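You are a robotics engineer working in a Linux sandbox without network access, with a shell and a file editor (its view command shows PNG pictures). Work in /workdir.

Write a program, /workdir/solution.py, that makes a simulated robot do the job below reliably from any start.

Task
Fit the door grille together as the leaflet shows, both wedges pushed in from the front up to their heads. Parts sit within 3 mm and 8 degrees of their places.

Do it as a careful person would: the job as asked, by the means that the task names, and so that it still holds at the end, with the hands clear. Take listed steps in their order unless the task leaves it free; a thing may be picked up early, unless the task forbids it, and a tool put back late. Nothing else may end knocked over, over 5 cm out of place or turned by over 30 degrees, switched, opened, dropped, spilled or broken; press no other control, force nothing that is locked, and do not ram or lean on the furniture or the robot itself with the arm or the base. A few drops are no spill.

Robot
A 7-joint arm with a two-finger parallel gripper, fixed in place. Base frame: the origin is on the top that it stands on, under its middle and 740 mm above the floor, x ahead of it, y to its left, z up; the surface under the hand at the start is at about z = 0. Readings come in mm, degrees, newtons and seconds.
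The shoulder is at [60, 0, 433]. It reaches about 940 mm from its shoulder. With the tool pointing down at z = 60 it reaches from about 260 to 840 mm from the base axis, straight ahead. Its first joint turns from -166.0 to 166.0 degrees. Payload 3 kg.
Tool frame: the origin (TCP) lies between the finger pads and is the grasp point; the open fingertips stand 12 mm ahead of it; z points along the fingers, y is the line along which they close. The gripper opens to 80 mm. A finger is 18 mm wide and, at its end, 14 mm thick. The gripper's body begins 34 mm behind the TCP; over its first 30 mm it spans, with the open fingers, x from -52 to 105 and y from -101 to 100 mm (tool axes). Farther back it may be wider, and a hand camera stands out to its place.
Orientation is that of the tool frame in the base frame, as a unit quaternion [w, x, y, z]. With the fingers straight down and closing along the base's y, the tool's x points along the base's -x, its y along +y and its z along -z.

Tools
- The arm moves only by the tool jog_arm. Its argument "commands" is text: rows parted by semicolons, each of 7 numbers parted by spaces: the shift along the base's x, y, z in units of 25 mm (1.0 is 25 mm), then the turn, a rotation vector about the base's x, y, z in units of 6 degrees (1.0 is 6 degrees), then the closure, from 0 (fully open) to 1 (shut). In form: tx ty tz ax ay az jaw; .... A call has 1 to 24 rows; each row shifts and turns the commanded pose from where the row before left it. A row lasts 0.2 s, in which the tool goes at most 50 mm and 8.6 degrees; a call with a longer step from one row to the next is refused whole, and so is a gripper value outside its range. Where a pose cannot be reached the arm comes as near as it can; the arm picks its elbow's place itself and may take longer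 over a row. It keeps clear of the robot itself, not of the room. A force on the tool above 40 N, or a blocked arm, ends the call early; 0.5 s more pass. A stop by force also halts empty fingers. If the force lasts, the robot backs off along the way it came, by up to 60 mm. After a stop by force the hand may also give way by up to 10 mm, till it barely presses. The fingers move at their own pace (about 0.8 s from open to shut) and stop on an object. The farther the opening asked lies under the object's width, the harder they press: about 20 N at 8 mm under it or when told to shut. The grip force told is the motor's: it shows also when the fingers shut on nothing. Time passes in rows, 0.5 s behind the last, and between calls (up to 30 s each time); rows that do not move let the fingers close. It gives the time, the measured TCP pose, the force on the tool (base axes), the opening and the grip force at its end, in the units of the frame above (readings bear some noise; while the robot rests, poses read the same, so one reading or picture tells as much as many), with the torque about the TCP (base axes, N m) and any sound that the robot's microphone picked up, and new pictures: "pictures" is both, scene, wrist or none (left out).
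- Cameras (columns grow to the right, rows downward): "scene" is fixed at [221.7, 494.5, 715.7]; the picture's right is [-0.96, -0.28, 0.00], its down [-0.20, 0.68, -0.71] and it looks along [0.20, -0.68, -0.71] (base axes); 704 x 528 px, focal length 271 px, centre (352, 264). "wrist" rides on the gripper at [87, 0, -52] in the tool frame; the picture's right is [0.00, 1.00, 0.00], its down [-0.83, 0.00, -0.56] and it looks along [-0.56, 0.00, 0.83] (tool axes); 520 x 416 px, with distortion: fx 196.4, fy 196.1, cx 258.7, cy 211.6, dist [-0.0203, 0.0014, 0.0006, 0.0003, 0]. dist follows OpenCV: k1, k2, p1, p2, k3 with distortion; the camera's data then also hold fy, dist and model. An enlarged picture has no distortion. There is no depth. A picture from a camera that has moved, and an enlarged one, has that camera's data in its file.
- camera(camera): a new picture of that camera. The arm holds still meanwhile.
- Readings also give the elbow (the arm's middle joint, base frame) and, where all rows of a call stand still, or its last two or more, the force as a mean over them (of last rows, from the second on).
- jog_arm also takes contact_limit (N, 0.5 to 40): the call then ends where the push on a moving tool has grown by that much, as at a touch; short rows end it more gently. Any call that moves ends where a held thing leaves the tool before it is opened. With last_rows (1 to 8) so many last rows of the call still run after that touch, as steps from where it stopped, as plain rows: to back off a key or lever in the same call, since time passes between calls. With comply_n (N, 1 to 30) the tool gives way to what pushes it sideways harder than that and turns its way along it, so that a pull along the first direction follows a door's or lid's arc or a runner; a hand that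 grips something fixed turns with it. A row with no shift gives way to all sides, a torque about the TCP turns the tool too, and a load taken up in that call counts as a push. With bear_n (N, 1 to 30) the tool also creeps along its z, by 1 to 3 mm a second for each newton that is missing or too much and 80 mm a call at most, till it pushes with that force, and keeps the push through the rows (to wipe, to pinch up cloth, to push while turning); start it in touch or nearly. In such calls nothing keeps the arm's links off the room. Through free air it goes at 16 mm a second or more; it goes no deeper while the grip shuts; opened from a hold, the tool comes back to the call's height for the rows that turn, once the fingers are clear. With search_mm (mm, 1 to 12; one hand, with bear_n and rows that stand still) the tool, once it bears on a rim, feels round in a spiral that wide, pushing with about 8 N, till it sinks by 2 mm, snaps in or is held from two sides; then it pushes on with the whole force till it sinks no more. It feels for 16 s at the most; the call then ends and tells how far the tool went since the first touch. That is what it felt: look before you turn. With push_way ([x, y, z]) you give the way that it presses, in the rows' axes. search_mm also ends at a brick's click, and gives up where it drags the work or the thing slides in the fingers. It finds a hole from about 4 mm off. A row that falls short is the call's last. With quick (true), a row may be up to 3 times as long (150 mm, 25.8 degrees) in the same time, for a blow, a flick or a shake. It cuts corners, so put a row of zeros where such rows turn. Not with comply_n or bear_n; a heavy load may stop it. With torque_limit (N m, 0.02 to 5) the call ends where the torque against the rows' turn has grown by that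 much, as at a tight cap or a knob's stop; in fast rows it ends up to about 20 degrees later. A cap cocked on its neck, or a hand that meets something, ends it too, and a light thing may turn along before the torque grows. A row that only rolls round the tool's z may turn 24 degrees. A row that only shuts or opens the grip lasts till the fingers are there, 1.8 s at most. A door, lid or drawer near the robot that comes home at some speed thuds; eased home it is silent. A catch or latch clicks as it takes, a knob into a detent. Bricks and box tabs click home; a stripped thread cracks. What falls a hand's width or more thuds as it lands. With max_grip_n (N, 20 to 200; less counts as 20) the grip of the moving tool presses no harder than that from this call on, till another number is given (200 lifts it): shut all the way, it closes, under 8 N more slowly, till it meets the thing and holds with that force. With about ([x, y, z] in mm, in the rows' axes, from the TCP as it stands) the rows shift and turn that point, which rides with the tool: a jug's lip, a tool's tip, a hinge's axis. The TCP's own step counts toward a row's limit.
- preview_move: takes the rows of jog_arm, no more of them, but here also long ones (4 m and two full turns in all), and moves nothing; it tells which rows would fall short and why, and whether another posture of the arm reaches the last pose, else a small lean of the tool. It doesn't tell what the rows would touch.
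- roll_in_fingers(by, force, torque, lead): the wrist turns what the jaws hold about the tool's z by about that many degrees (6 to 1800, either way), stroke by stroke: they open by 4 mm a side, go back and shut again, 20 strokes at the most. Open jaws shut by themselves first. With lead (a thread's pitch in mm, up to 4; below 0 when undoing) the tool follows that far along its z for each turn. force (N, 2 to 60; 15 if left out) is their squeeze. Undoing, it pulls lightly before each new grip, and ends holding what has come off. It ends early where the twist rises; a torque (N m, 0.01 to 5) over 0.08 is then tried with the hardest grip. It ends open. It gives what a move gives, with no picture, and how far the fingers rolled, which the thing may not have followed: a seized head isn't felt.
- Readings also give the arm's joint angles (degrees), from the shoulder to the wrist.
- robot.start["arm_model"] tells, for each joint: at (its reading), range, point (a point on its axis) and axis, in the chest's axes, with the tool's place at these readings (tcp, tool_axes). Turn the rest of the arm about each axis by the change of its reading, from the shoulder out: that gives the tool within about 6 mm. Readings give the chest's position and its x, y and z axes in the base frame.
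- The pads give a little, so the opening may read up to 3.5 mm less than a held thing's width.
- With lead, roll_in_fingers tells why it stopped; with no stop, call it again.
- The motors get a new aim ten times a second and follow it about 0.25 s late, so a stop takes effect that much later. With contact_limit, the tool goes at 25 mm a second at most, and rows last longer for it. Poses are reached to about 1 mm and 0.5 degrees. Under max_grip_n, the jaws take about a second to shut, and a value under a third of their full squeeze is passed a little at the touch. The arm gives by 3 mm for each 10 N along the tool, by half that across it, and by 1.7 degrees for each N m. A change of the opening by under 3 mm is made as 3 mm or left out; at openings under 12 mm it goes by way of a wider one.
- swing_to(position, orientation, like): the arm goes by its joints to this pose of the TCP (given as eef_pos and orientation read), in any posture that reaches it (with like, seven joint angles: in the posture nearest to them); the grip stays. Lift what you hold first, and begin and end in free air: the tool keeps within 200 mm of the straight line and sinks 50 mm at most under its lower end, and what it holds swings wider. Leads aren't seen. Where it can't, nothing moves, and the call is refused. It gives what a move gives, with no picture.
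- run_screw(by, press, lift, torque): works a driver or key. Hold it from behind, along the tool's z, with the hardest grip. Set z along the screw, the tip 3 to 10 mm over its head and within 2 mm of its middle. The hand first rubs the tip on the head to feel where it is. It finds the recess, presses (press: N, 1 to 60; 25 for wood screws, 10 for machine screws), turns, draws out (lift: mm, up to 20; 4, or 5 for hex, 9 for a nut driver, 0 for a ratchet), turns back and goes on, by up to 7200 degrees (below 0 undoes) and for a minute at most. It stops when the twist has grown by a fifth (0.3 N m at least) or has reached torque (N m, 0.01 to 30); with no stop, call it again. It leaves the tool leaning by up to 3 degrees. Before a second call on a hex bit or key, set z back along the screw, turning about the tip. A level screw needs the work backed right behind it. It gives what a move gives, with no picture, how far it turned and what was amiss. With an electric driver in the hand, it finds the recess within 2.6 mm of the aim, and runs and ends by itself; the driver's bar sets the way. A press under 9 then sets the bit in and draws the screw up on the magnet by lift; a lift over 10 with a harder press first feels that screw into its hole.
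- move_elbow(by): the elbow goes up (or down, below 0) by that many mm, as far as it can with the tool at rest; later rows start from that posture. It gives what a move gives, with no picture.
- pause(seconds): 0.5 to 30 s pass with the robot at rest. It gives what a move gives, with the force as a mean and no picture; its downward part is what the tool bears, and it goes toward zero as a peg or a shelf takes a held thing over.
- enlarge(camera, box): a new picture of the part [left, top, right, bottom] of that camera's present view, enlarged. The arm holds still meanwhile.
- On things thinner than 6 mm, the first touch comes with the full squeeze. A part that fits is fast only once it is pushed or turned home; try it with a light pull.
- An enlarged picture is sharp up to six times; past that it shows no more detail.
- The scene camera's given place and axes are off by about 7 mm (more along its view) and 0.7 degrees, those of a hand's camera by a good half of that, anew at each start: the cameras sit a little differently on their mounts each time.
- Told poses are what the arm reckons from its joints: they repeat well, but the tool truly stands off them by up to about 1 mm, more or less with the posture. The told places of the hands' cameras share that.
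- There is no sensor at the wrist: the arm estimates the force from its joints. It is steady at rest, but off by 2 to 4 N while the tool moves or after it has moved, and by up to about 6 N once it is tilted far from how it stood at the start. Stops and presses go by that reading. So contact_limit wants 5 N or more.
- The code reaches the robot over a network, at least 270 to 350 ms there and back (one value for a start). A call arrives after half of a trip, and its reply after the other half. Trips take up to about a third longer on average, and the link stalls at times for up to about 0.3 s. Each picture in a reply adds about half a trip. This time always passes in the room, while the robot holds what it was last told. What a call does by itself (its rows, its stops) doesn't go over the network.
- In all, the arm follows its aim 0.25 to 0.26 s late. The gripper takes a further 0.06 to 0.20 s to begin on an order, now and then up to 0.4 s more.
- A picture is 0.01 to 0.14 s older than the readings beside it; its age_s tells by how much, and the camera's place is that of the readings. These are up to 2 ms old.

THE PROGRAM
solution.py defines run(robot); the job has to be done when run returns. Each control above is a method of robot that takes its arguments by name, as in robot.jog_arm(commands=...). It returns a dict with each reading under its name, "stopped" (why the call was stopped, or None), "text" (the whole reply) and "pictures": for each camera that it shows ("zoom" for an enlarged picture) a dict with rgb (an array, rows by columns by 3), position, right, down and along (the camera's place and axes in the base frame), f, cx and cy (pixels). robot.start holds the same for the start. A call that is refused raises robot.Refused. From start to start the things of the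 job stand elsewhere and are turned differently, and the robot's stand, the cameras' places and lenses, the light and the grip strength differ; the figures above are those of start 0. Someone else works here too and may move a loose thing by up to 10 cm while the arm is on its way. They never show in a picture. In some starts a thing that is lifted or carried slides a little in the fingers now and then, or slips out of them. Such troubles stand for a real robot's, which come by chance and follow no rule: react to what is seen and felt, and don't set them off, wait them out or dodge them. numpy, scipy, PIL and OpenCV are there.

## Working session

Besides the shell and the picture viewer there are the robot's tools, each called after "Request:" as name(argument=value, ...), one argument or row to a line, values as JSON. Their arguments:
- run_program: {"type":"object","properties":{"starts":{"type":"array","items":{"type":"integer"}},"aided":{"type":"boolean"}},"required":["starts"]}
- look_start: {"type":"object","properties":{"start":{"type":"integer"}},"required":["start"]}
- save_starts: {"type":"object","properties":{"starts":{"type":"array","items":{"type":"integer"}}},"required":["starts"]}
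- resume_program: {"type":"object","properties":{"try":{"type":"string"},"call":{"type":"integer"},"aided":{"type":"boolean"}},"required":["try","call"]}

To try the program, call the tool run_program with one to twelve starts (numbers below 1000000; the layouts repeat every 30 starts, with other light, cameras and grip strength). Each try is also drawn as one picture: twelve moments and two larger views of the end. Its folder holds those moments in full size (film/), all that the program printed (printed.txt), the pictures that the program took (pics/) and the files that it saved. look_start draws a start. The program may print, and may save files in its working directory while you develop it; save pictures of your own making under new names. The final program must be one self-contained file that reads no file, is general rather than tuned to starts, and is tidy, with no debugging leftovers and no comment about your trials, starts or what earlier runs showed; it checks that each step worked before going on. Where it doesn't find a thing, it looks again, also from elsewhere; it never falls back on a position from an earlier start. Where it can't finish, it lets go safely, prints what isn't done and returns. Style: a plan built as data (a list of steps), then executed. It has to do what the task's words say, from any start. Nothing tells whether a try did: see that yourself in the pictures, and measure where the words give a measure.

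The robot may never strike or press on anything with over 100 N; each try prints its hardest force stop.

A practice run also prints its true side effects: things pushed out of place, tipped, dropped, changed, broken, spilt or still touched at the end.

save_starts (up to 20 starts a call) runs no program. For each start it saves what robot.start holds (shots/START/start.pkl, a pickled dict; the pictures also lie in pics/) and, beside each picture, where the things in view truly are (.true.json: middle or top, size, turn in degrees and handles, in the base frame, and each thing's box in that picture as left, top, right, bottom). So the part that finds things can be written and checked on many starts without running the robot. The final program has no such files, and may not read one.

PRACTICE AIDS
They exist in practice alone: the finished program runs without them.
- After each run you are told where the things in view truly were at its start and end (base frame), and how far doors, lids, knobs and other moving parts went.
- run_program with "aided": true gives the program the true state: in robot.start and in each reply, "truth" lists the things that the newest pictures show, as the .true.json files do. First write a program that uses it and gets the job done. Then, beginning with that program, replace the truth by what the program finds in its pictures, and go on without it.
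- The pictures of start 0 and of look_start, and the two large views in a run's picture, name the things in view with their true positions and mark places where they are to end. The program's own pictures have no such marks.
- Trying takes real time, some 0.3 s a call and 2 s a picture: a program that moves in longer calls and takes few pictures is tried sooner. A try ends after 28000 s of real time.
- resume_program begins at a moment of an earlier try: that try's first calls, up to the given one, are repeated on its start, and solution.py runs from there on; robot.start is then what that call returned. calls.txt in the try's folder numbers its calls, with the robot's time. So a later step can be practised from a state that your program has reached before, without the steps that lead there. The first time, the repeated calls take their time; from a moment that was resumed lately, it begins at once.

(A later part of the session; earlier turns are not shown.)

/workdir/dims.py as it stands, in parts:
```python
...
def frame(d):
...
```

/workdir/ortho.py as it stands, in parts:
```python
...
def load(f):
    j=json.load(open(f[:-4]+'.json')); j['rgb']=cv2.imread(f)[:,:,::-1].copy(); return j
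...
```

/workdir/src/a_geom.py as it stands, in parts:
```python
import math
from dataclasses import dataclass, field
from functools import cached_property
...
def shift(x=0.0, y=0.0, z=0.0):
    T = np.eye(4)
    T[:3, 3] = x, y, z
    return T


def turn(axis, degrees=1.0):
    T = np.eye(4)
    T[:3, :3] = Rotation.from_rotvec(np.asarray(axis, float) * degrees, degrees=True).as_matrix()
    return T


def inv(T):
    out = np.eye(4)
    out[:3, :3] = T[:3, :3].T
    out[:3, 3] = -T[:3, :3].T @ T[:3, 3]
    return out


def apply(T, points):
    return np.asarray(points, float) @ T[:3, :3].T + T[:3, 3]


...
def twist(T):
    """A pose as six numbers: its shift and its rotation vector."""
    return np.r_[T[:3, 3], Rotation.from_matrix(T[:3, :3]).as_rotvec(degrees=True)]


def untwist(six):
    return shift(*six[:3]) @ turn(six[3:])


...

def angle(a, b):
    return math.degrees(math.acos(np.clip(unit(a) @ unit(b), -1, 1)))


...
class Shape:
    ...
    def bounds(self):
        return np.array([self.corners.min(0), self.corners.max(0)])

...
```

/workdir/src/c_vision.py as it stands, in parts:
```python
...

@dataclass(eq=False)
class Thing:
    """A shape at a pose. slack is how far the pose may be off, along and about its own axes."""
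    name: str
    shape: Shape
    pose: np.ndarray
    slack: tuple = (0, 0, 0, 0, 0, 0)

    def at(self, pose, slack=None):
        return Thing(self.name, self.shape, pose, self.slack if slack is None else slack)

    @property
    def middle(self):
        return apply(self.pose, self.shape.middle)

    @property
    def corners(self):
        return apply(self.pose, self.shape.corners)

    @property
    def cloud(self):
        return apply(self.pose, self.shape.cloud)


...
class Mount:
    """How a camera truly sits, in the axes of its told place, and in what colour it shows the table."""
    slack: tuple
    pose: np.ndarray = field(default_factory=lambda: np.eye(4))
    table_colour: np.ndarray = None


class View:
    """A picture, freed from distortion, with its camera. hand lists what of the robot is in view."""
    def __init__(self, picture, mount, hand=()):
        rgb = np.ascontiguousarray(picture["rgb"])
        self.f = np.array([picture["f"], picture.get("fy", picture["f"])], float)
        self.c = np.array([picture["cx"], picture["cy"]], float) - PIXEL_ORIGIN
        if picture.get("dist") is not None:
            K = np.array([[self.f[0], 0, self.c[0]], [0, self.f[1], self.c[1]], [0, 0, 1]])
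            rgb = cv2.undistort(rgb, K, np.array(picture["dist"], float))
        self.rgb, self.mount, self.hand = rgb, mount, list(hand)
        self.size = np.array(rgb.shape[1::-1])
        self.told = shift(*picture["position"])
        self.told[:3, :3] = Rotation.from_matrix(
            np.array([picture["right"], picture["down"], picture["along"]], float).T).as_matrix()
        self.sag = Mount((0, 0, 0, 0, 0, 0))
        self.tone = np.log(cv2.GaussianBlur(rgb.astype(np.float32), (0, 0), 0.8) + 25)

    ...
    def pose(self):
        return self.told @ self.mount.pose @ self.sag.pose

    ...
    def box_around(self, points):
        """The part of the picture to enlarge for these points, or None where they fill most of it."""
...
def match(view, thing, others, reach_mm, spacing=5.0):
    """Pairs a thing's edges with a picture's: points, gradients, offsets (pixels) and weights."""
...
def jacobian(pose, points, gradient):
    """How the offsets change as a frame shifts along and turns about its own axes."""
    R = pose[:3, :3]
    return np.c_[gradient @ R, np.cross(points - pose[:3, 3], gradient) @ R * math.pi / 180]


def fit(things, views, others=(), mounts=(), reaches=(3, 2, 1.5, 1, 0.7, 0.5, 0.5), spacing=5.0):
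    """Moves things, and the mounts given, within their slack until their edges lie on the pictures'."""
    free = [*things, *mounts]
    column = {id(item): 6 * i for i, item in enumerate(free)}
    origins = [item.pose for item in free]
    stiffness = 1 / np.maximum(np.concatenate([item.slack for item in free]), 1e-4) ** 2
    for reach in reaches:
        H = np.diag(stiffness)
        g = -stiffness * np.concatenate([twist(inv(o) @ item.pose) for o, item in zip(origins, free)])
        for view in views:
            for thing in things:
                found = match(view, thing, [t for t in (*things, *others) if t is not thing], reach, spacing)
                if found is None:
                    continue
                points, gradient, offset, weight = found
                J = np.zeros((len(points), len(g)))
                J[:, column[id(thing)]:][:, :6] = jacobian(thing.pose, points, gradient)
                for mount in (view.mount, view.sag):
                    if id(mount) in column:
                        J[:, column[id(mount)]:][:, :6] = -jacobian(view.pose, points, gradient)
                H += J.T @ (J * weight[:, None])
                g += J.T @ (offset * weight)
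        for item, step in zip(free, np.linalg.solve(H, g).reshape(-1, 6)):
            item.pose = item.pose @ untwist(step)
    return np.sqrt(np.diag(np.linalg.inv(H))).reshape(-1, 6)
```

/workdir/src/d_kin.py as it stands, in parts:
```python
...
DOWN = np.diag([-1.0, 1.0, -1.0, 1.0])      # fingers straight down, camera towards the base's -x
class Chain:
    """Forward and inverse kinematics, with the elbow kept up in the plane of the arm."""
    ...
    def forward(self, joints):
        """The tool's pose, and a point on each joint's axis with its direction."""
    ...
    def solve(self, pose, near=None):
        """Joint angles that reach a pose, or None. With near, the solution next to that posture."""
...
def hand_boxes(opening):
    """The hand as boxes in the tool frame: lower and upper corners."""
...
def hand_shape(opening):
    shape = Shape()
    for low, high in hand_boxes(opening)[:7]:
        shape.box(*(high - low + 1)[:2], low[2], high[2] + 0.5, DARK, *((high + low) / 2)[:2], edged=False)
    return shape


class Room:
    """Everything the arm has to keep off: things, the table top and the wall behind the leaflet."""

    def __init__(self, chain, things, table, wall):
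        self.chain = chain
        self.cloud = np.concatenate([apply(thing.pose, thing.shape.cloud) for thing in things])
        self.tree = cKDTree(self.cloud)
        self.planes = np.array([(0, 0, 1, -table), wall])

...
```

Request:
run_program(
  starts=[0,3],
)

```text
start 0: the program ran to its end; ended at 88 s after 222 calls; force stops 0; side effects: none; picture: runs/013_start0/film.png
truly, at the start (base frame, mm): twisted picket middle [815.0, 10.0, 95.0], turned 180.0 degrees; ball finial middle [476.0, -41.0, 21.0], turned 157.0 degrees; beaded picket middle [705.0, 10.0, 95.0], turned -180.0 degrees; bud finial middle [239.0, 275.0, 22.0], turned -32.0 degrees; twisted picket middle [760.0, 10.0, 95.0], turned 180.0 degrees; ball finial middle [270.0, 67.0, 21.0], turned 71.0 degrees; copper ring middle [790.0, 170.0, 29.0], turned 180.0 degrees; copper ring middle [790.0, 110.0, 29.0], turned 180.0 degrees; copper ring middle [710.0, 170.0, 29.0], turned 180.0 degrees; copper ring middle [710.0, 110.0, 29.0], turned 180.0 degrees; slotted rail middle [449.0, 153.0, 16.0], turned 179.0 degrees; cap rail middle [470.0, 207.0, 16.0], turned 180.0 degrees; brass wedge middle [301.0, 255.0, 10.0], turned 179.0 degrees; brass wedge middle [190.0, 153.0, 10.0], turned -168.0 degrees; leaflet middle [570.0, -242.0, 133.0], turned 179.0 degrees
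truly, at the end (base frame, mm): twisted picket middle [815.0, 10.0, 95.0], turned 180.0 degrees; ball finial middle [476.0, -41.0, 21.0], turned 157.0 degrees; beaded picket middle [705.0, 10.0, 95.0], turned -180.0 degrees; bud finial middle [239.0, 275.0, 22.0], turned -32.0 degrees; twisted picket middle [760.0, 10.0, 95.0], turned 180.0 degrees; ball finial middle [270.0, 67.0, 21.0], turned 71.0 degrees; copper ring middle [790.0, 170.0, 29.0], turned 180.0 degrees; copper ring middle [790.0, 110.0, 29.0], turned 180.0 degrees; copper ring middle [710.0, 170.0, 29.0], turned 180.0 degrees; copper ring middle [710.0, 110.0, 29.0], turned 180.0 degrees; slotted rail middle [449.0, 153.0, 16.0], turned 179.0 degrees; cap rail middle [470.0, 207.0, 16.0], turned 180.0 degrees; brass wedge middle [301.0, 255.0, 10.0], turned 179.0 degrees; brass wedge middle [190.0, 153.0, 10.0], turned -168.0 degrees; leaflet middle [570.0, -242.0, 133.0], turned 179.0 degrees

start 3: the program crashed; ended at 0 s after 0 calls; force stops 0; side effects: none; picture: runs/013_start3/film.png
truly, at the start (base frame, mm): twisted picket middle [10.0, -815.0, 95.0], turned 90.0 degrees; ball finial middle [96.0, -269.0, 21.0], turned 143.0 degrees; beaded picket middle [10.0, -705.0, 95.0], turned 90.0 degrees; bud finial middle [-10.0, -392.0, 22.0], turned 40.0 degrees; twisted picket middle [10.0, -760.0, 95.0], turned 90.0 degrees; ball finial middle [-22.0, -296.0, 21.0], turned -168.0 degrees; copper ring middle [170.0, -790.0, 29.0], turned 90.0 degrees; copper ring middle [110.0, -790.0, 29.0], turned 90.0 degrees; copper ring middle [170.0, -710.0, 29.0], turned 90.0 degrees; copper ring middle [110.0, -710.0, 29.0], turned 90.0 degrees; slotted rail middle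 [128.0, -447.0, 16.0], turned 88.0 degrees; cap rail middle [207.0, -470.0, 16.0], turned 90.0 degrees; brass wedge middle [222.0, -220.0, 10.0], turned 99.0 degrees; brass wedge middle [236.0, -271.0, 10.0], turned 59.0 degrees; leaflet middle [-242.0, -528.0, 133.0], turned 97.0 degrees
truly, at the end (base frame, mm): twisted picket middle [10.0, -815.0, 95.0], turned 90.0 degrees; ball finial middle [96.0, -269.0, 21.0], turned 143.0 degrees; beaded picket middle [10.0, -705.0, 95.0], turned 90.0 degrees; bud finial middle [-10.0, -392.0, 22.0], turned 40.0 degrees; twisted picket middle [10.0, -760.0, 95.0], turned 90.0 degrees; ball finial middle [-22.0, -296.0, 21.0], turned -168.0 degrees; copper ring middle [170.0, -790.0, 29.0], turned 90.0 degrees; copper ring middle [110.0, -790.0, 29.0], turned 90.0 degrees; copper ring middle [170.0, -710.0, 29.0], turned 90.0 degrees; copper ring middle [110.0, -710.0, 29.0], turned 90.0 degrees; slotted rail middle [128.0, -447.0, 16.0], turned 88.0 degrees; cap rail middle [207.0, -470.0, 16.0], turned 90.0 degrees; brass wedge middle [222.0, -220.0, 10.0], turned 99.0 degrees; brass wedge middle [236.0, -271.0, 10.0], turned 59.0 degrees; leaflet middle [-242.0, -528.0, 133.0], turned 97.0 degrees
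Traceback (most recent call last):
  File "solution.py", line 770, in run
    arm=Arm(robot); rng=np.random.default_rng(int(robot.start['eef_pos'][0]*10)); out=[]
                        ~~~~~~~~~~~~~~~~~~~~~^^^^^^^^^^^^^^^^^^^^^^^^^^^^^^^^^^^
  File "numpy/random/_generator.pyx", line 5082, in numpy.random._generator.default_rng
  File "numpy/random/_pcg64.pyx", line 123, in numpy.random._pcg64.PCG64.__init__
  File "numpy/random/bit_generator.pyx", line 535, in numpy.random.bit_generator.BitGenerator.__init__
  File "numpy/random/bit_generator.pyx", line 315, in numpy.random.bit_generator.SeedSequence.__init__
  File "numpy/random/bit_generator.pyx", line 389, in numpy.random.bit_generator.SeedSequence.get_assembled_entropy
  File "numpy/random/bit_generator.pyx", line 140, in numpy.random.bit_generator._coerce_to_uint32_array
  File "numpy/random/bit_generator.pyx", line 70, in numpy.random.bit_generator._int_to_uint32_array
ValueError: expected non-negative integer
```

```bash
cd /workdir && cat > d9.py <<'EOF'
from dev import *
import re,collections
out=pickle.load(open('runs/013_start0/log.pkl','rb'))
c=collections.Counter(re.sub(r'[-\d.]+','#',o[4])[:230] for o in out)
for k,v in c.most_common(8): print(v,k)
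print([o[4] for o in out if 'short' in o[4]][0])
EOF
python d9.py
```

```text
162 every row is in reach
12 would fall short: row #, #, # (row #: the arm would meet the robot's body; short by # mm and # degrees; another posture of the arm reaches the last pose)
10 would fall short: row #, #, #, # (row #: the arm would meet the robot's body; short by # mm and # degrees; another posture of the arm reaches the last pose)
7 would fall short: row #, #, #, # (row #: joint #, # at its end (# is at the shoulder); short by # mm and # degrees; another posture of the arm reaches the last pose)
5 would fall short: row #, # (row #: joint #, # at its end (# is at the shoulder); short by # mm and # degrees; another posture of the arm reaches the last pose)
4 would fall short: row #, #, # (row #: joint # at its end (# is at the shoulder); short by # mm and # degrees; another posture of the arm reaches the last pose)
4 would fall short: row #, # (row #: joint # at its end (# is at the shoulder); short by # mm and # degrees; another posture of the arm reaches the last pose)
3 would fall short: row # (row #: the arm would meet the robot's body; short by # mm and # degrees; another posture of the arm reaches the last pose)
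would fall short: row 2 (row 2: the arm would meet the robot's body; short by 56.0 mm and 0.0 degrees; another posture of the arm reaches the last pose)
```

```bash
cd /workdir && cat > d9.py <<'EOF'
from dev import *
import re
out=pickle.load(open('runs/013_start0/log.pkl','rb'))
ok=np.array([(o[2],o[3]) for o in out if 'every' in o[4]]); print('ok: box gaps',np.sort(ok[:,0])[:25],'links',np.sort(ok[:,1])[:12])
for G,q,g,lg,t in out:
    m=re.match(r'would fall short: row ([\d, ]+) \(row \d: (.{12})',t)
    if m and '4' in m[1] and m[1][0] in '34' or m and m[1] in('2','2, 3','2, 3, 4'): print(m[1],m[2],re.search(r'short by (\S+)',t)[1],G[:2,3].round(),'g %.0f lg %.0f'%(g,lg),'z',G[:3,2],'q',q.round())
EOF
python d9.py
```

```text
ok: box gaps [-2.97 -2.71 -2.13 -1.59 -1.26 -1.09 -1.02 -1.01 -0.83 -0.43 -0.03  0.02  0.11  0.21  0.46  1.34  1.44  1.48  1.5   1.78  2.2   2.31  2.38  2.63  2.81] links [34.01 34.07 39.06 40.67 40.83 40.88 41.56 41.7  42.62 42.65 44.76 45.08]
2 the arm woul 56.0 [317. -42.] g 40 lg 100 z [ 0.14 -0.48 -0.87] q [  -1.   38.    0.  152. -122.   34.   17.]
2, 3, 4 the arm woul 183.0 [ 227. -231.] g 1 lg 30 z [-0.05 -0.71 -0.71] q [ -36.   42.    0.  154. -133.   55.   16.]
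3, 4 the arm woul 15.0 [ 287. -109.] g 3 lg 26 z [ 0.51  0.49 -0.71] q [-46.  42.   0. 152. 104.  47. -19.]
3, 4 joint 1, 7 a 43.0 [ 136. -195.] g 15 lg 44 z [ 0.04  0.26 -0.97] q [ -82.   42.    0.  165.  -21.  -13. -142.]
3, 4 joint 1, 7 a 33.0 [ 203. -135.] g 6 lg 27 z [-0.1   0.24 -0.97] q [ -54.   42.    0.  166.  -15.  -14. -151.]
2, 3, 4 the arm woul 156.0 [  42. -253.] g -2 lg 29 z [-0.35 -0.36 -0.87] q [ -85.   38.    0.  155. -144.   40.   16.]
2, 3, 4 joint 4 at i 208.0 [ 234. -221.] g 3 lg 23 z [ 0.06 -0.7  -0.71] q [ -35.   42.    0.  156. -140.   58.   16.]
2, 3, 4 the arm woul 112.0 [304.  -3.] g 28 lg 76 z [ 0.21 -0.45 -0.87] q [   9.   38.    0.  154. -124.   35.   20.]
2, 3, 4 the arm woul 97.0 [ -28. -271.] g 35 lg 54 z [ 0.  0. -1.] q [-108.   43.    0.  161.   -0.  -24.  107.]
4 the arm woul 71.0 [ 257. -101.] g -3 lg 39 z [ 0.17  0.47 -0.87] q [-33.  39.   0. 153.  97.  29. -24.]
2, 3, 4 joint 2, 7 a 196.0 [229. 116.] g 23 lg 54 z [-0.23 -0.12 -0.97] q [  31.   41.    0.  165.   -5.  -11. -171.]
2, 3 joint 4 at i 127.0 [ 289. -146.] g 27 lg 37 z [ 0.46  0.18 -0.87] q [-40.  38.   0. 152. 131.  36. -15.]
2, 3 joint 4 at i 141.0 [262. 158.] g 5 lg 57 z [ 0.01  0.71 -0.71] q [ 17.  42.   0. 155. 121.  52. -20.]
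2, 3, 4 joint 2, 7 a 205.0 [233.  72.] g 33 lg 37 z [-0.25 -0.08 -0.97] q [  20.   42.    0.  168.   -3.  -14. -174.]
4 the arm woul 4.0 [ 222. -160.] g -2 lg 60 z [-0.21  0.15 -0.97] q [-40.  39.   0. 163.   9.  -7. -13.]
2, 3, 4 the arm woul 101.0 [236. 129.] g 3 lg 62 z [-0.17 -0.19 -0.97] q [  42.   40.    0.  164.   10.   -9. -196.]
2, 3 joint 2, 4 a 87.0 [ -30. -249.] g -1 lg 50 z [-0.48 -0.13 -0.87] q [-102.   38.    0.  152. -131.   36.   16.]
2 joint 4 at i 115.0 [271. 140.] g 13 lg 65 z [ 0.01  0.71 -0.71] q [ 12.  42.   0. 154. 117.  51. -21.]
3, 4 the arm woul 97.0 [268.  44.] g 2 lg 49 z [ 0.12  0.7  -0.71] q [-12.  43.   0. 155. 105.  47. -25.]
2, 3, 4 the arm woul 37.0 [ 211. -107.] g 19 lg 34 z [-0.24  0.09 -0.97] q [ -29.   42.    0.  168.    8.  -15. -196.]
2 the arm woul 21.0 [274.  62.] g 18 lg 45 z [-0.05 -0.25 -0.97] q [ 37.  45.   0. 164.  31. -20. 109.]
2, 3, 4 the arm woul 111.0 [278. -72.] g 16 lg 72 z [ 0.05 -0.5  -0.87] q [  -8.   39.    0.  155. -123.   35.   23.]
2, 3, 4 the arm woul 31.0 [ -14. -219.] g -3 lg 33 z [-0.22  0.14 -0.97] q [-87.  46.   0. 163.  32. -23.  98.]
3, 4 joint 1, 4 a 89.0 [  14. -277.] g 39 lg 53 z [ 0.  0. -1.] q [-100.   43.    0.  161.   -0.  -24.  -69.]
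2 joint 2, 4 a 43.0 [241. -83.] g -2 lg 63 z [-0.17 -0.47 -0.87] q [ -15.   39.    0.  156. -110.   32.   30.]
2 the arm woul 44.0 [248.  24.] g 2 lg 22 z [-0.13 -0.22 -0.97] q [ 26.  45.   0. 168.  22. -22. -53.]
2, 3, 4 joint 4 at i 100.0 [266. 176.] g 11 lg 69 z [-0.03  0.5  -0.87] q [ 33.  38.   0. 152. 132.  36. -15.]
2, 3, 4 joint 4 at i 222.0 [287.  19.] g 5 lg 10 z [ 0.51 -0.49 -0.71] q [  30.   43.    0.  158. -123.   54.   25.]
2, 3, 4 the arm woul 44.0 [234. -35.] g 37 lg 29 z [-0.25  0.05 -0.97] q [ -12.   43.    0.  169.   -0.  -16. -180.]
2, 3, 4 joint 2, 7 a 120.0 [236.  57.] g 34 lg 36 z [-0.24 -0.09 -0.97] q [  19.   42.    0.  168.    1.  -15. -182.]
2, 3, 4 the arm woul 139.0 [ 297. -142.] g 30 lg 78 z [ 0.1  -0.7  -0.71] q [ -12.   42.    0.  153. -122.   51.   18.]
2, 3, 4 joint 4 at i 175.0 [309.  51.] g 25 lg 54 z [ 0.34  0.62 -0.71] q [-10.  42.   0. 155. 123.  53. -21.]
2, 3, 4 the arm woul 134.0 [   3. -266.] g 2 lg 28 z [-0.61 -0.35 -0.71] q [ -83.   42.    0.  154. -125.   53.   18.]
2, 3 joint 4 at i 107.0 [293.  97.] g 27 lg 81 z [ 0.09  0.49 -0.87] q [ 13.  38.   0. 154. 130.  36. -19.]
2, 3, 4 the arm woul 45.0 [  60. -183.] g 6 lg 21 z [ 0.02  0.26 -0.97] q [ -92.   42.    0.  168.   -2.  -15. -176.]
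3, 4 joint 3, 7 a 14.0 [248.  45.] g 40 lg 40 z [-0.25  0.07 -0.97] q [   1.   43.    0.  167.  -17.  -16. -147.]
3, 4 joint 4 at i 85.0 [231. 234.] g 21 lg 40 z [ 0.  0. -1.] q [  54.   43.    0.  160.   -0.  -23. -119.]
2 joint 4 at i 17.0 [237.  83.] g 24 lg 29 z [-0.23  0.12 -0.97] q [   6.   45.    0.  167.  -24.  -21. -125.]
```

```bash
cd /workdir && python - <<'EOF'
import pickle
d=pickle.load(open('shots/0/start.pkl','rb')); print(d['arm_model']['range']); print([k for k in d]); print(d['text'][:900])
EOF
cat runs/009_start0/printed.txt | head -30; cat runs/006_start0/calls.txt | head -20
```

```text
[[-164.0, 164.0], [-99.0, 99.0], [-164.0, 164.0], [6.0, 174.0], [-164.0, 164.0], [-33.0, 179.0], [-209.0, 119.0]]
['stopped', 'text', 'time_s', 'eef_pos', 'orientation', 'ft_force', 'moment', 'grip_width', 'grip_force', 'joint angles', 'elbow', 'chest position', 'chest axes', 'pictures', 'arm_model']
time_s: 0.0
eef_pos: [397.9, -101.3, 394.9]
orientation: [0.001, 0.002, 1.0, 0.0]
ft_force: [0.0, 0.0, 0.0]
moment: [0.0, 0.0, 0.0]
grip_width: 80.0
grip_force: 0.1
joint angles: [-14.3, -32.9, -2.4, 156.1, -1.5, 56.6, -15.3]
elbow: [-40.1, 22.0, 742.9]
chest position: [-0.0, -0.1, 433.2]
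chest axes: [[1.0, 0.0, 0.0], [0.0, 1.0, 0.0], [0.0, 0.0, 1.0]]
ik [-16.32 -23.49   0.   143.24  -0.01  60.25  -2.04]
swing dt 1.30 err [ 0.23 -0.44 -0.2 ] [ 0.    0.   -0.08] q [-16.6, -23.4, 0.2, 143.2, 0.1, 60.2, -2.1] F [-1.1, -0.2, 0.0] None fk [ 0.03 -0.08 -0.09]
ik [-16.28 -23.51   0.   143.25  -0.01  60.26  -2.  ]
tiny dt 1.10 err [ 0.13 -0.54 -0.5 ] [ 0.    0.   -0.08] q [-16.6, -23.4, 0.2, 143.2, 0.1, 60.2, -2.1] F [-1.0, -0.3, -0.1] None fk [ 0.13 -0.28  0.21]
ik [-16.22 -23.54   0.   143.27  -0.01  60.26  -1.93]
tiny dt 1.00 err [-0.37 -0.04  0.4 ] [ 0.    0.   -0.08] q [-16.5, -23.6, 0.3, 143.2, 0.1, 60.4, -2.0] F [-0.1, -1.2, -0.3] None fk [0.33 0.24 0.44]
ik [-16.35 -23.48   0.   143.23  -0.01  60.25  -2.07]
tiny dt 1.20 err [ 0.03 -0.14  0.4 ] [ 0.    0.   -0.08] q [-16.6, -23.5, 0.2, 143.1, 0.1, 60.4, -2.1] F [0.0, -0.2, -0.1] None fk [ 0.09 -0.14  0.53]
ik [-16.33 -23.39   0.   143.15  -0.01  60.24  -2.05]
tiny dt 1.00 err [-0.47 -0.14  0.4 ] [ 0.    0.   -0.08] q [-16.6, -23.5, 0.2, 143.1, 0.1, 60.4, -2.1] F [-0.1, -0.3, -0.2] None fk [ 0.09 -0.14  0.53]
ik [-16.29 -23.49   0.   143.23  -0.01  60.25  -2.01]
tiny dt 1.10 err [-0.07 -0.54  0.4 ] [ 0.    0.   -0.08] q [-16.6, -23.5, 0.2, 143.1, 0.1, 60.4, -2.1] F [0.0, -0.3, 0.1] None fk [ 0.09 -0.14  0.53]
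line (0, 0, -40) dt 1.70 err [-0.07  0.26 -0.1 ] [ 0.    0.   -0.08] q [-16.4, -20.6, 0.1, 146.9, 0.1, 53.7, -2.0] F [0.1, -0.6, 3.3] None fk [ 0.35 -0.26  0.25]
line (0, 0, -20) dt 2.90 err [0.33 0.16 0.2 ] [ 0.    0.   -0.08] q [-16.4, -18.8, 0.1, 148.5, 0.0, 50.4, -1.9] F [0.0, 0.0, 2.9] None fk [-0.41 -0.26 -0.26]
line (0, 0, -20) dt 2.90 err [-0.27 -0.14  0.5 ] [ 0.    0.   -0.08] q [-16.4, -16.9, 0.0, 150.0, 0.0, 47.0, -2.0] F [0.7, -0.5, 2.9] None fk [-0.55 -0.42 -0.28]
line (0, 0, 0) dt 1.40 err [-0.27 -0.24  0.6 ] [ 0.    0.   -0.08] q [-16.4, -16.9, 0.0, 149.9, 0.0, 47.0, -2.0] F [0.7, -0.3, 2.8] None fk [ 0.13 -0.52  0.36]
line (0, 1, -10) dt 1.80 err [-0.37 -0.14  0.  ] [ 0.    0.   -0.08] q [-16.3, -15.8, 0.1, 150.6, 0.0, 45.2, -1.9] F [0.3, 0.3, 2.7] None fk [ 0.4  -0.24  0.66]
line (0, -0.5, -10) dt 1.90 err [0.03 0.36 0.3 ] [ 0.    0.   -0.08] q [-16.3, -14.6, 0.1, 151.2, 0.0, 43.4, -1.8] F [0.8, -0.2, 2.3] None fk [ 0.01 -0.24  0.14]
line (0, 0, 100) dt 1.60 err [-0.47 -0.14  0.4 ] [0.   0.   0.03] q [-16.1, -23.6, -0.2, 143.3, -0.1, 60.3, -1.9] F [0.8, -0.7, 1.1] None fk [-0.11 -0.35 -0.22]
ik [-11.11  14.24   0.   106.97  16.06  51.56 -66.07]
swing dt 2.70 err [ 0.4  -0.23  0.2 ] [-0.09  0.   -0.04] q [-9.5, 14.3, -1.7, 106.8, 16.5, 51.7, -66.3] F [0.0, -1.1, 2.2] None fk [0.25 0.43 0.4 ]
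line (0, 0, -60) dt 2.20 err [-0.1   0.37 -0.2 ] [-0.03 -0.09 -0.15] q [-9.7, 18.4, -1.0, 110.3, 18.3, 44.3, -68.6] F [0.3, 0.6, 1.6] None fk [ 0.05  0.27 -0.16]
line (0, 0, 60) dt 1.70 err [-0.1  -0.13  0.3 ] [-0.03 -0.09 -0.15] q [-9.7, 14.2, -1.5, 107.0, 16.4, 51.5, -66.1] F [-0.6, -0.2, 1.0] None fk [ 0.26 -0.01  0.07]
no ik
ik [-16.42 -27.27   0.   146.4   -0.01  60.87  77.86]
swing dt 4.40 err [-0.19  0.42  0.4 ] [-0.08 -0.08 -0.01] q [-17.1, -27.4, 0.7, 146.5, 0.3, 60.8, 77.6] F [2.5, 0.4, 1.0] None fk [-0.01 -0.04 -0.23]
arc dt 9.80 err [ 0.1   0.07 -0.4 ] [0.22 0.12 0.15] q [-7.0, 14.4, -4.5, 106.7, 17.6, 52.1, -67.2] F [0.6, -0.7, 2.2] None fk [ 0.11 -0.18  0.51]
  ik [-11.11  14.24   0.   106.97  16.06  51.56 -66.07]
Traceback (most recent call last):
1 1.7 s jog_arm
2 3.1 s pause
3 4.5 s pause
4 7.3 s pause
5 8.4 s jog_arm
6 9.8 s jog_arm
7 10.9 s jog_arm
8 12.0 s jog_arm
9 13.1 s jog_arm
10 14.2 s jog_arm
11 15.2 s jog_arm
12 16.3 s jog_arm
13 17.4 s jog_arm
14 18.4 s jog_arm
15 19.5 s jog_arm
16 21.6 s jog_arm
17 22.9 s pause
18 25.0 s swing_to
19 26.3 s pause
20 27.6 s jog_arm
```

```bash
cd /workdir && python - <<'EOF'
s=open('src/c_vision.py').read()
a=s.index('@dataclass(eq=False)\nclass Thing'); b=s.index('    @property\n    def middle')
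s=s[:a]+'''@dataclass(eq=False)
class Thing:
    """A shape at a pose. slack is how far the pose may be off, along and about the axes of pivot."""
    name: str
    shape: Shape
    pose: np.ndarray
    slack: tuple = (0, 0, 0, 0, 0, 0)
    pivot: np.ndarray = field(default_factory=lambda: np.eye(4))

'''+s[b:]
s=s.replace('''    table_colour: np.ndarray = None
''','''    table_colour: np.ndarray = None
    pivot = np.eye(4)
''')
s=s.replace("origins = [item.pose for item in free]","origins = [item.pose @ item.pivot for item in free]")
s=s.replace("twist(inv(o) @ item.pose) for","twist(inv(o) @ item.pose @ item.pivot) for")
s=s.replace("jacobian(thing.pose, points, gradient)","jacobian(thing.pose @ thing.pivot, points, gradient)")
s=s.replace("item.pose = item.pose @ untwist(step)","item.pose = item.pose @ item.pivot @ untwist(step) @ inv(item.pivot)")
s=s.replace("    return np.sqrt(np.diag(np.linalg.inv(H))).reshape(-1, 6)\n","")
s=s.replace("        self.sag = Mount((0, 0, 0, 0, 0, 0))\n","").replace(" @ self.mount.pose @ self.sag.pose"," @ self.mount.pose")
s=s.replace('''                for mount in (view.mount, view.sag):
                    if id(mount) in column:
                        J[:, column[id(mount)]:][:, :6] = -jacobian(view.pose, points, gradient)
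''','''                if view.mount in mounts:
                    J[:, column[id(view.mount)]:][:, :6] = -jacobian(view.pose, points, gradient)
''')
open('src/c_vision.py','w').write(s)

s=open('src/a_geom.py').read()
s=s.replace("from dataclasses import dataclass, field","from dataclasses import dataclass, field, replace")
s=s.replace('''def angle(a, b):''','''def way_between(a, b):
    """The shift and the rotation vector, in the base's axes, that take pose a to pose b."""
    return np.r_[(b - a)[:3, 3], Rotation.from_matrix(b[:3, :3] @ a[:3, :3].T).as_rotvec(degrees=True)]


def apart(a, b):
    """How many millimetres and degrees lie between two poses."""
    return np.linalg.norm(way_between(a, b).reshape(2, 3), axis=1)


def angle(a, b):''')
open('src/a_geom.py','w').write(s)

s=open('src/d_kin.py').read()
a=s.index('class Room:')
s=s[:a]+'''def box_gaps(points, boxes):
    """For each box, how far it stays from the nearest of these points (40 mm at most)."""
    points = points[((points > boxes[:, 0].min(0) - 40) & (points < boxes[:, 1].max(0) + 40)).all(1)]
    outside = np.abs(points[:, None] - boxes.mean(1)) - (boxes[:, 1] - boxes[:, 0]) / 2
    return (np.linalg.norm(np.maximum(outside, 0), axis=2) + np.minimum(outside.max(2), 0)).min(0, initial=40)


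def between(a, b, spacing):
    """Poses along the straight way from a to b."""
    way = way_between(a, b)
    count = math.ceil((apart(a, b) * (1, 2)).max() / spacing) + 1
    return [shift(*(a[:3, 3] + k * way[:3])) @ turn(way[3:], k) @ shift(*-a[:3, 3]) @ a
            for k in np.linspace(0, 1, count)]


class Room:
    """Everything the arm has to keep off: points on things, and planes such as the table top."""

    LEAST = np.array([0.8, 4.0, 1.0])       # gaps that the fingers, the hand's body and a load must keep

    def __init__(self, chain, cloud, planes):
        self.chain, self.cloud, self.tree, self.planes = chain, cloud, cKDTree(cloud), np.array(planes, float)

    def box_gaps(self, pose, boxes):
        normals, offsets = self.planes[:, :3], self.planes[:, 3]
        to_planes = (apply(pose, boxes.mean(1)) @ normals.T + offsets
                     - (boxes[:, 1] - boxes[:, 0]) / 2 @ np.abs(normals @ pose[:3, :3]).T)
        return np.minimum(box_gaps(apply(inv(pose), self.cloud), boxes), to_planes.min(1))

    def gaps(self, pose, opening, load=None):
        """How far the fingers, the hand's body and a load, given in the tool frame, stay from everything."""
        hand = self.box_gaps(pose, hand_boxes(opening))
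        carried = 40 if load is None else self.box_gaps(pose @ load.pose, load.shape.bounds[None])[0]
        return np.array([hand[:6].min(), hand[6:].min(), carried])

    def links_gap(self, joints):
        tool, points, _ = self.chain.forward(joints)
        wrist = apply(tool, [(0, 0, -125), (0, 0, -165), (0, 0, -215)])
        centres = np.concatenate([wrist, np.linspace(points[4], points[3], 6)[:4]])
        room = np.c_[self.tree.query(centres)[0], centres @ self.planes[:, :3].T + self.planes[:, 3]]
        return (room.min(1) - (52, 55, 58, 62, 65, 65, 65)).min()

    def toll(self, poses, opening, load=None, least=LEAST, joints=None):
        """How awkward it is to pass through these poses in straight lines: infinite where it can't be done."""
        gaps, bend = np.full(3, 40.0), 0.0
        for pose in (poses[-1], *(p for a, b in zip(poses, poses[1:]) for p in between(a, b, 12))):
            gaps = np.minimum(gaps, self.gaps(pose, opening, load))
            if (gaps < least).any():
                return math.inf
        for pose in poses:
            before, joints = joints, self.chain.solve(pose, joints)
            if joints is None or self.links_gap(joints) < 0:
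                return math.inf
            bend = max(bend, abs(joints[4]) - 50, 0 if before is None else 2 * np.abs(joints - before).max() - 50)
        return ((3, 14, 0) - gaps).clip(0) @ (0.3, 0.2, 0) + bend / 15

    def swing_is_free(self, first, last, opening, load=None):
        """Whether the joints can go straight from one posture to the other."""
        path = np.linspace(first, last, int((np.abs(last - first) * (4, 4, 4, 4, 2, 2, 1)).max() / 9) + 2)
        margins = 16 + 14 * np.sin(np.linspace(0, np.pi, len(path))) * min(1, len(path) / 12)
        return all(self.gaps(self.chain.forward(joints)[0], opening, load).min() >= margin
                   and self.links_gap(joints) >= 5 for joints, margin in zip(path, margins))
'''
open('src/d_kin.py','w').write(s)
EOF
cat > src/e_arm.py <<'EOF'


# ---------------------------------------------------------------------------
# Moving the arm and taking pictures
# ---------------------------------------------------------------------------

class Setback(Exception):
    """A move or a check went wrong; the step has to be looked at anew."""


class Arm:
    """The robot's calls in terms of poses. aim is the commanded pose, pose the measured one."""

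    def __init__(self, robot):
        self.robot, self.chain = robot, Chain(robot.start)
        self.mount = Mount((4, 4, 4, 0.5, 0.5, 0.5))
        self.opening = 80.0
        self.note(robot.start)
        self.aim = self.pose
        self.lens = View(robot.start["pictures"]["wrist"], self.mount)
        self.camera_readings = [twist(inv(self.pose) @ self.lens.told)]

    @property
    def camera(self):
        """The wrist camera's told place in the tool frame."""
        return untwist(np.median(self.camera_readings, 0))

    def note(self, reply):
        """Takes over a reply's readings; tells whether the call ran to its end."""
        self.pose = shift(*reply["eef_pos"])
        self.pose[:3, :3] = Rotation.from_quat(np.roll(reply["orientation"], -1)).as_matrix()
        self.joints, self.width = np.array(reply["joint angles"], float), reply["grip_width"]
        self.force = np.array(reply["ft_force"], float)
        if reply["stopped"]:
            self.aim = self.pose
        return not reply["stopped"]

    def rows(self, steps):
        return ";".join(" ".join(f"{v:.5f}" for v in (*step[:3] / 25, *step[3:] / 6, 1 - self.opening / 80))
                        for step in steps)

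    def jog(self, steps, **options):
        return all(self.note(self.robot.jog_arm(commands=self.rows(steps[i:i + 24]), pictures="none", **options))
                   for i in range(0, len(steps), 24))

    def line(self, *goals, pace=25.0, **options):
        """Goes straight from pose to pose, pace mm a row; tells whether it got there unhindered."""
        steps = []
        for goal in goals:
            count = max(1, math.ceil((apart(self.aim, goal) / (pace, 5)).max()))
            steps += [way_between(self.aim, goal) / count] * count
            self.aim = goal
        return self.jog(steps, **options)

    def reaches(self, *goals):
        """Whether the robot itself expects to get through these poses."""
        steps = [way_between(a, b) for a, b in zip((self.aim, *goals), goals)]
        return "fall short" not in self.robot.preview_move(commands=self.rows(steps))["text"]

    def swing(self, goal, joints):
        quaternion = np.roll(Rotation.from_matrix(goal[:3, :3]).as_quat(), 1)
        try:
            reply = self.robot.swing_to(position=goal[:3, 3].tolist(), orientation=quaternion.tolist(),
                                        like=joints.tolist())
        except self.robot.Refused:
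            return False
        self.aim = goal
        return self.note(reply)

    def jaws(self, opening):
        if opening != self.opening:
            self.opening = float(opening)
            self.jog([np.zeros(6)])

    def view(self, points=None):
        """A picture from the wrist, enlarged to the part that shows these points if that gains anything."""
        box = None
        if points is not None:
            self.lens.told = self.pose @ self.camera
            box = self.lens.box_around(points)
        reply = self.robot.camera(camera="wrist") if box is None else self.robot.enlarge(camera="wrist", box=box)
        view = View(reply["pictures"]["wrist" if box is None else "zoom"], self.mount)
        self.camera_readings.append(twist(inv(self.pose) @ view.told))
        self.pose = view.told @ inv(self.camera)
        view.hand = [Thing("hand", hand_shape(self.width), self.pose)]
        return view

    def facing(self, point, distance, yaw, tilt):
        """The tool pose from which the wrist camera looks at a point."""
        pose = turn(Z, yaw) @ turn(Y, tilt) @ DOWN
        return shift(*(point - apply(pose @ self.camera, Z * distance))) @ pose
EOF
python - <<'EOF'
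import json,glob
j=json.load(open('/workdir/runs/012_start7/pics/007_wrist.json')); k=json.load(open('/workdir/runs/012_start7/pics/008_zoom.json')); print(j,k,sep='\n')
EOF
```

```text
{'position': [252.4, 45.3, 499.8], 'right': [-0.1068, 0.9943, -0.0005], 'down': [0.9943, 0.1068, 0.006], 'along': [0.0059, 0.0001, -1.0], 'f': 196.4, 'cx': 258.7, 'cy': 211.6, 'fy': 196.1, 'dist': [-0.0203, 0.0014, 0.0006, 0.0003, 0], 'model': 'radial', 'age_s': 0.084}
{'position': [252.4, 45.3, 499.8], 'right': [-0.1068, 0.9943, -0.0005], 'down': [0.9943, 0.1068, 0.006], 'along': [0.0059, 0.0001, -1.0], 'f': 408.2, 'cx': 453.0, 'cy': 416.3, 'age_s': 0.106}
```

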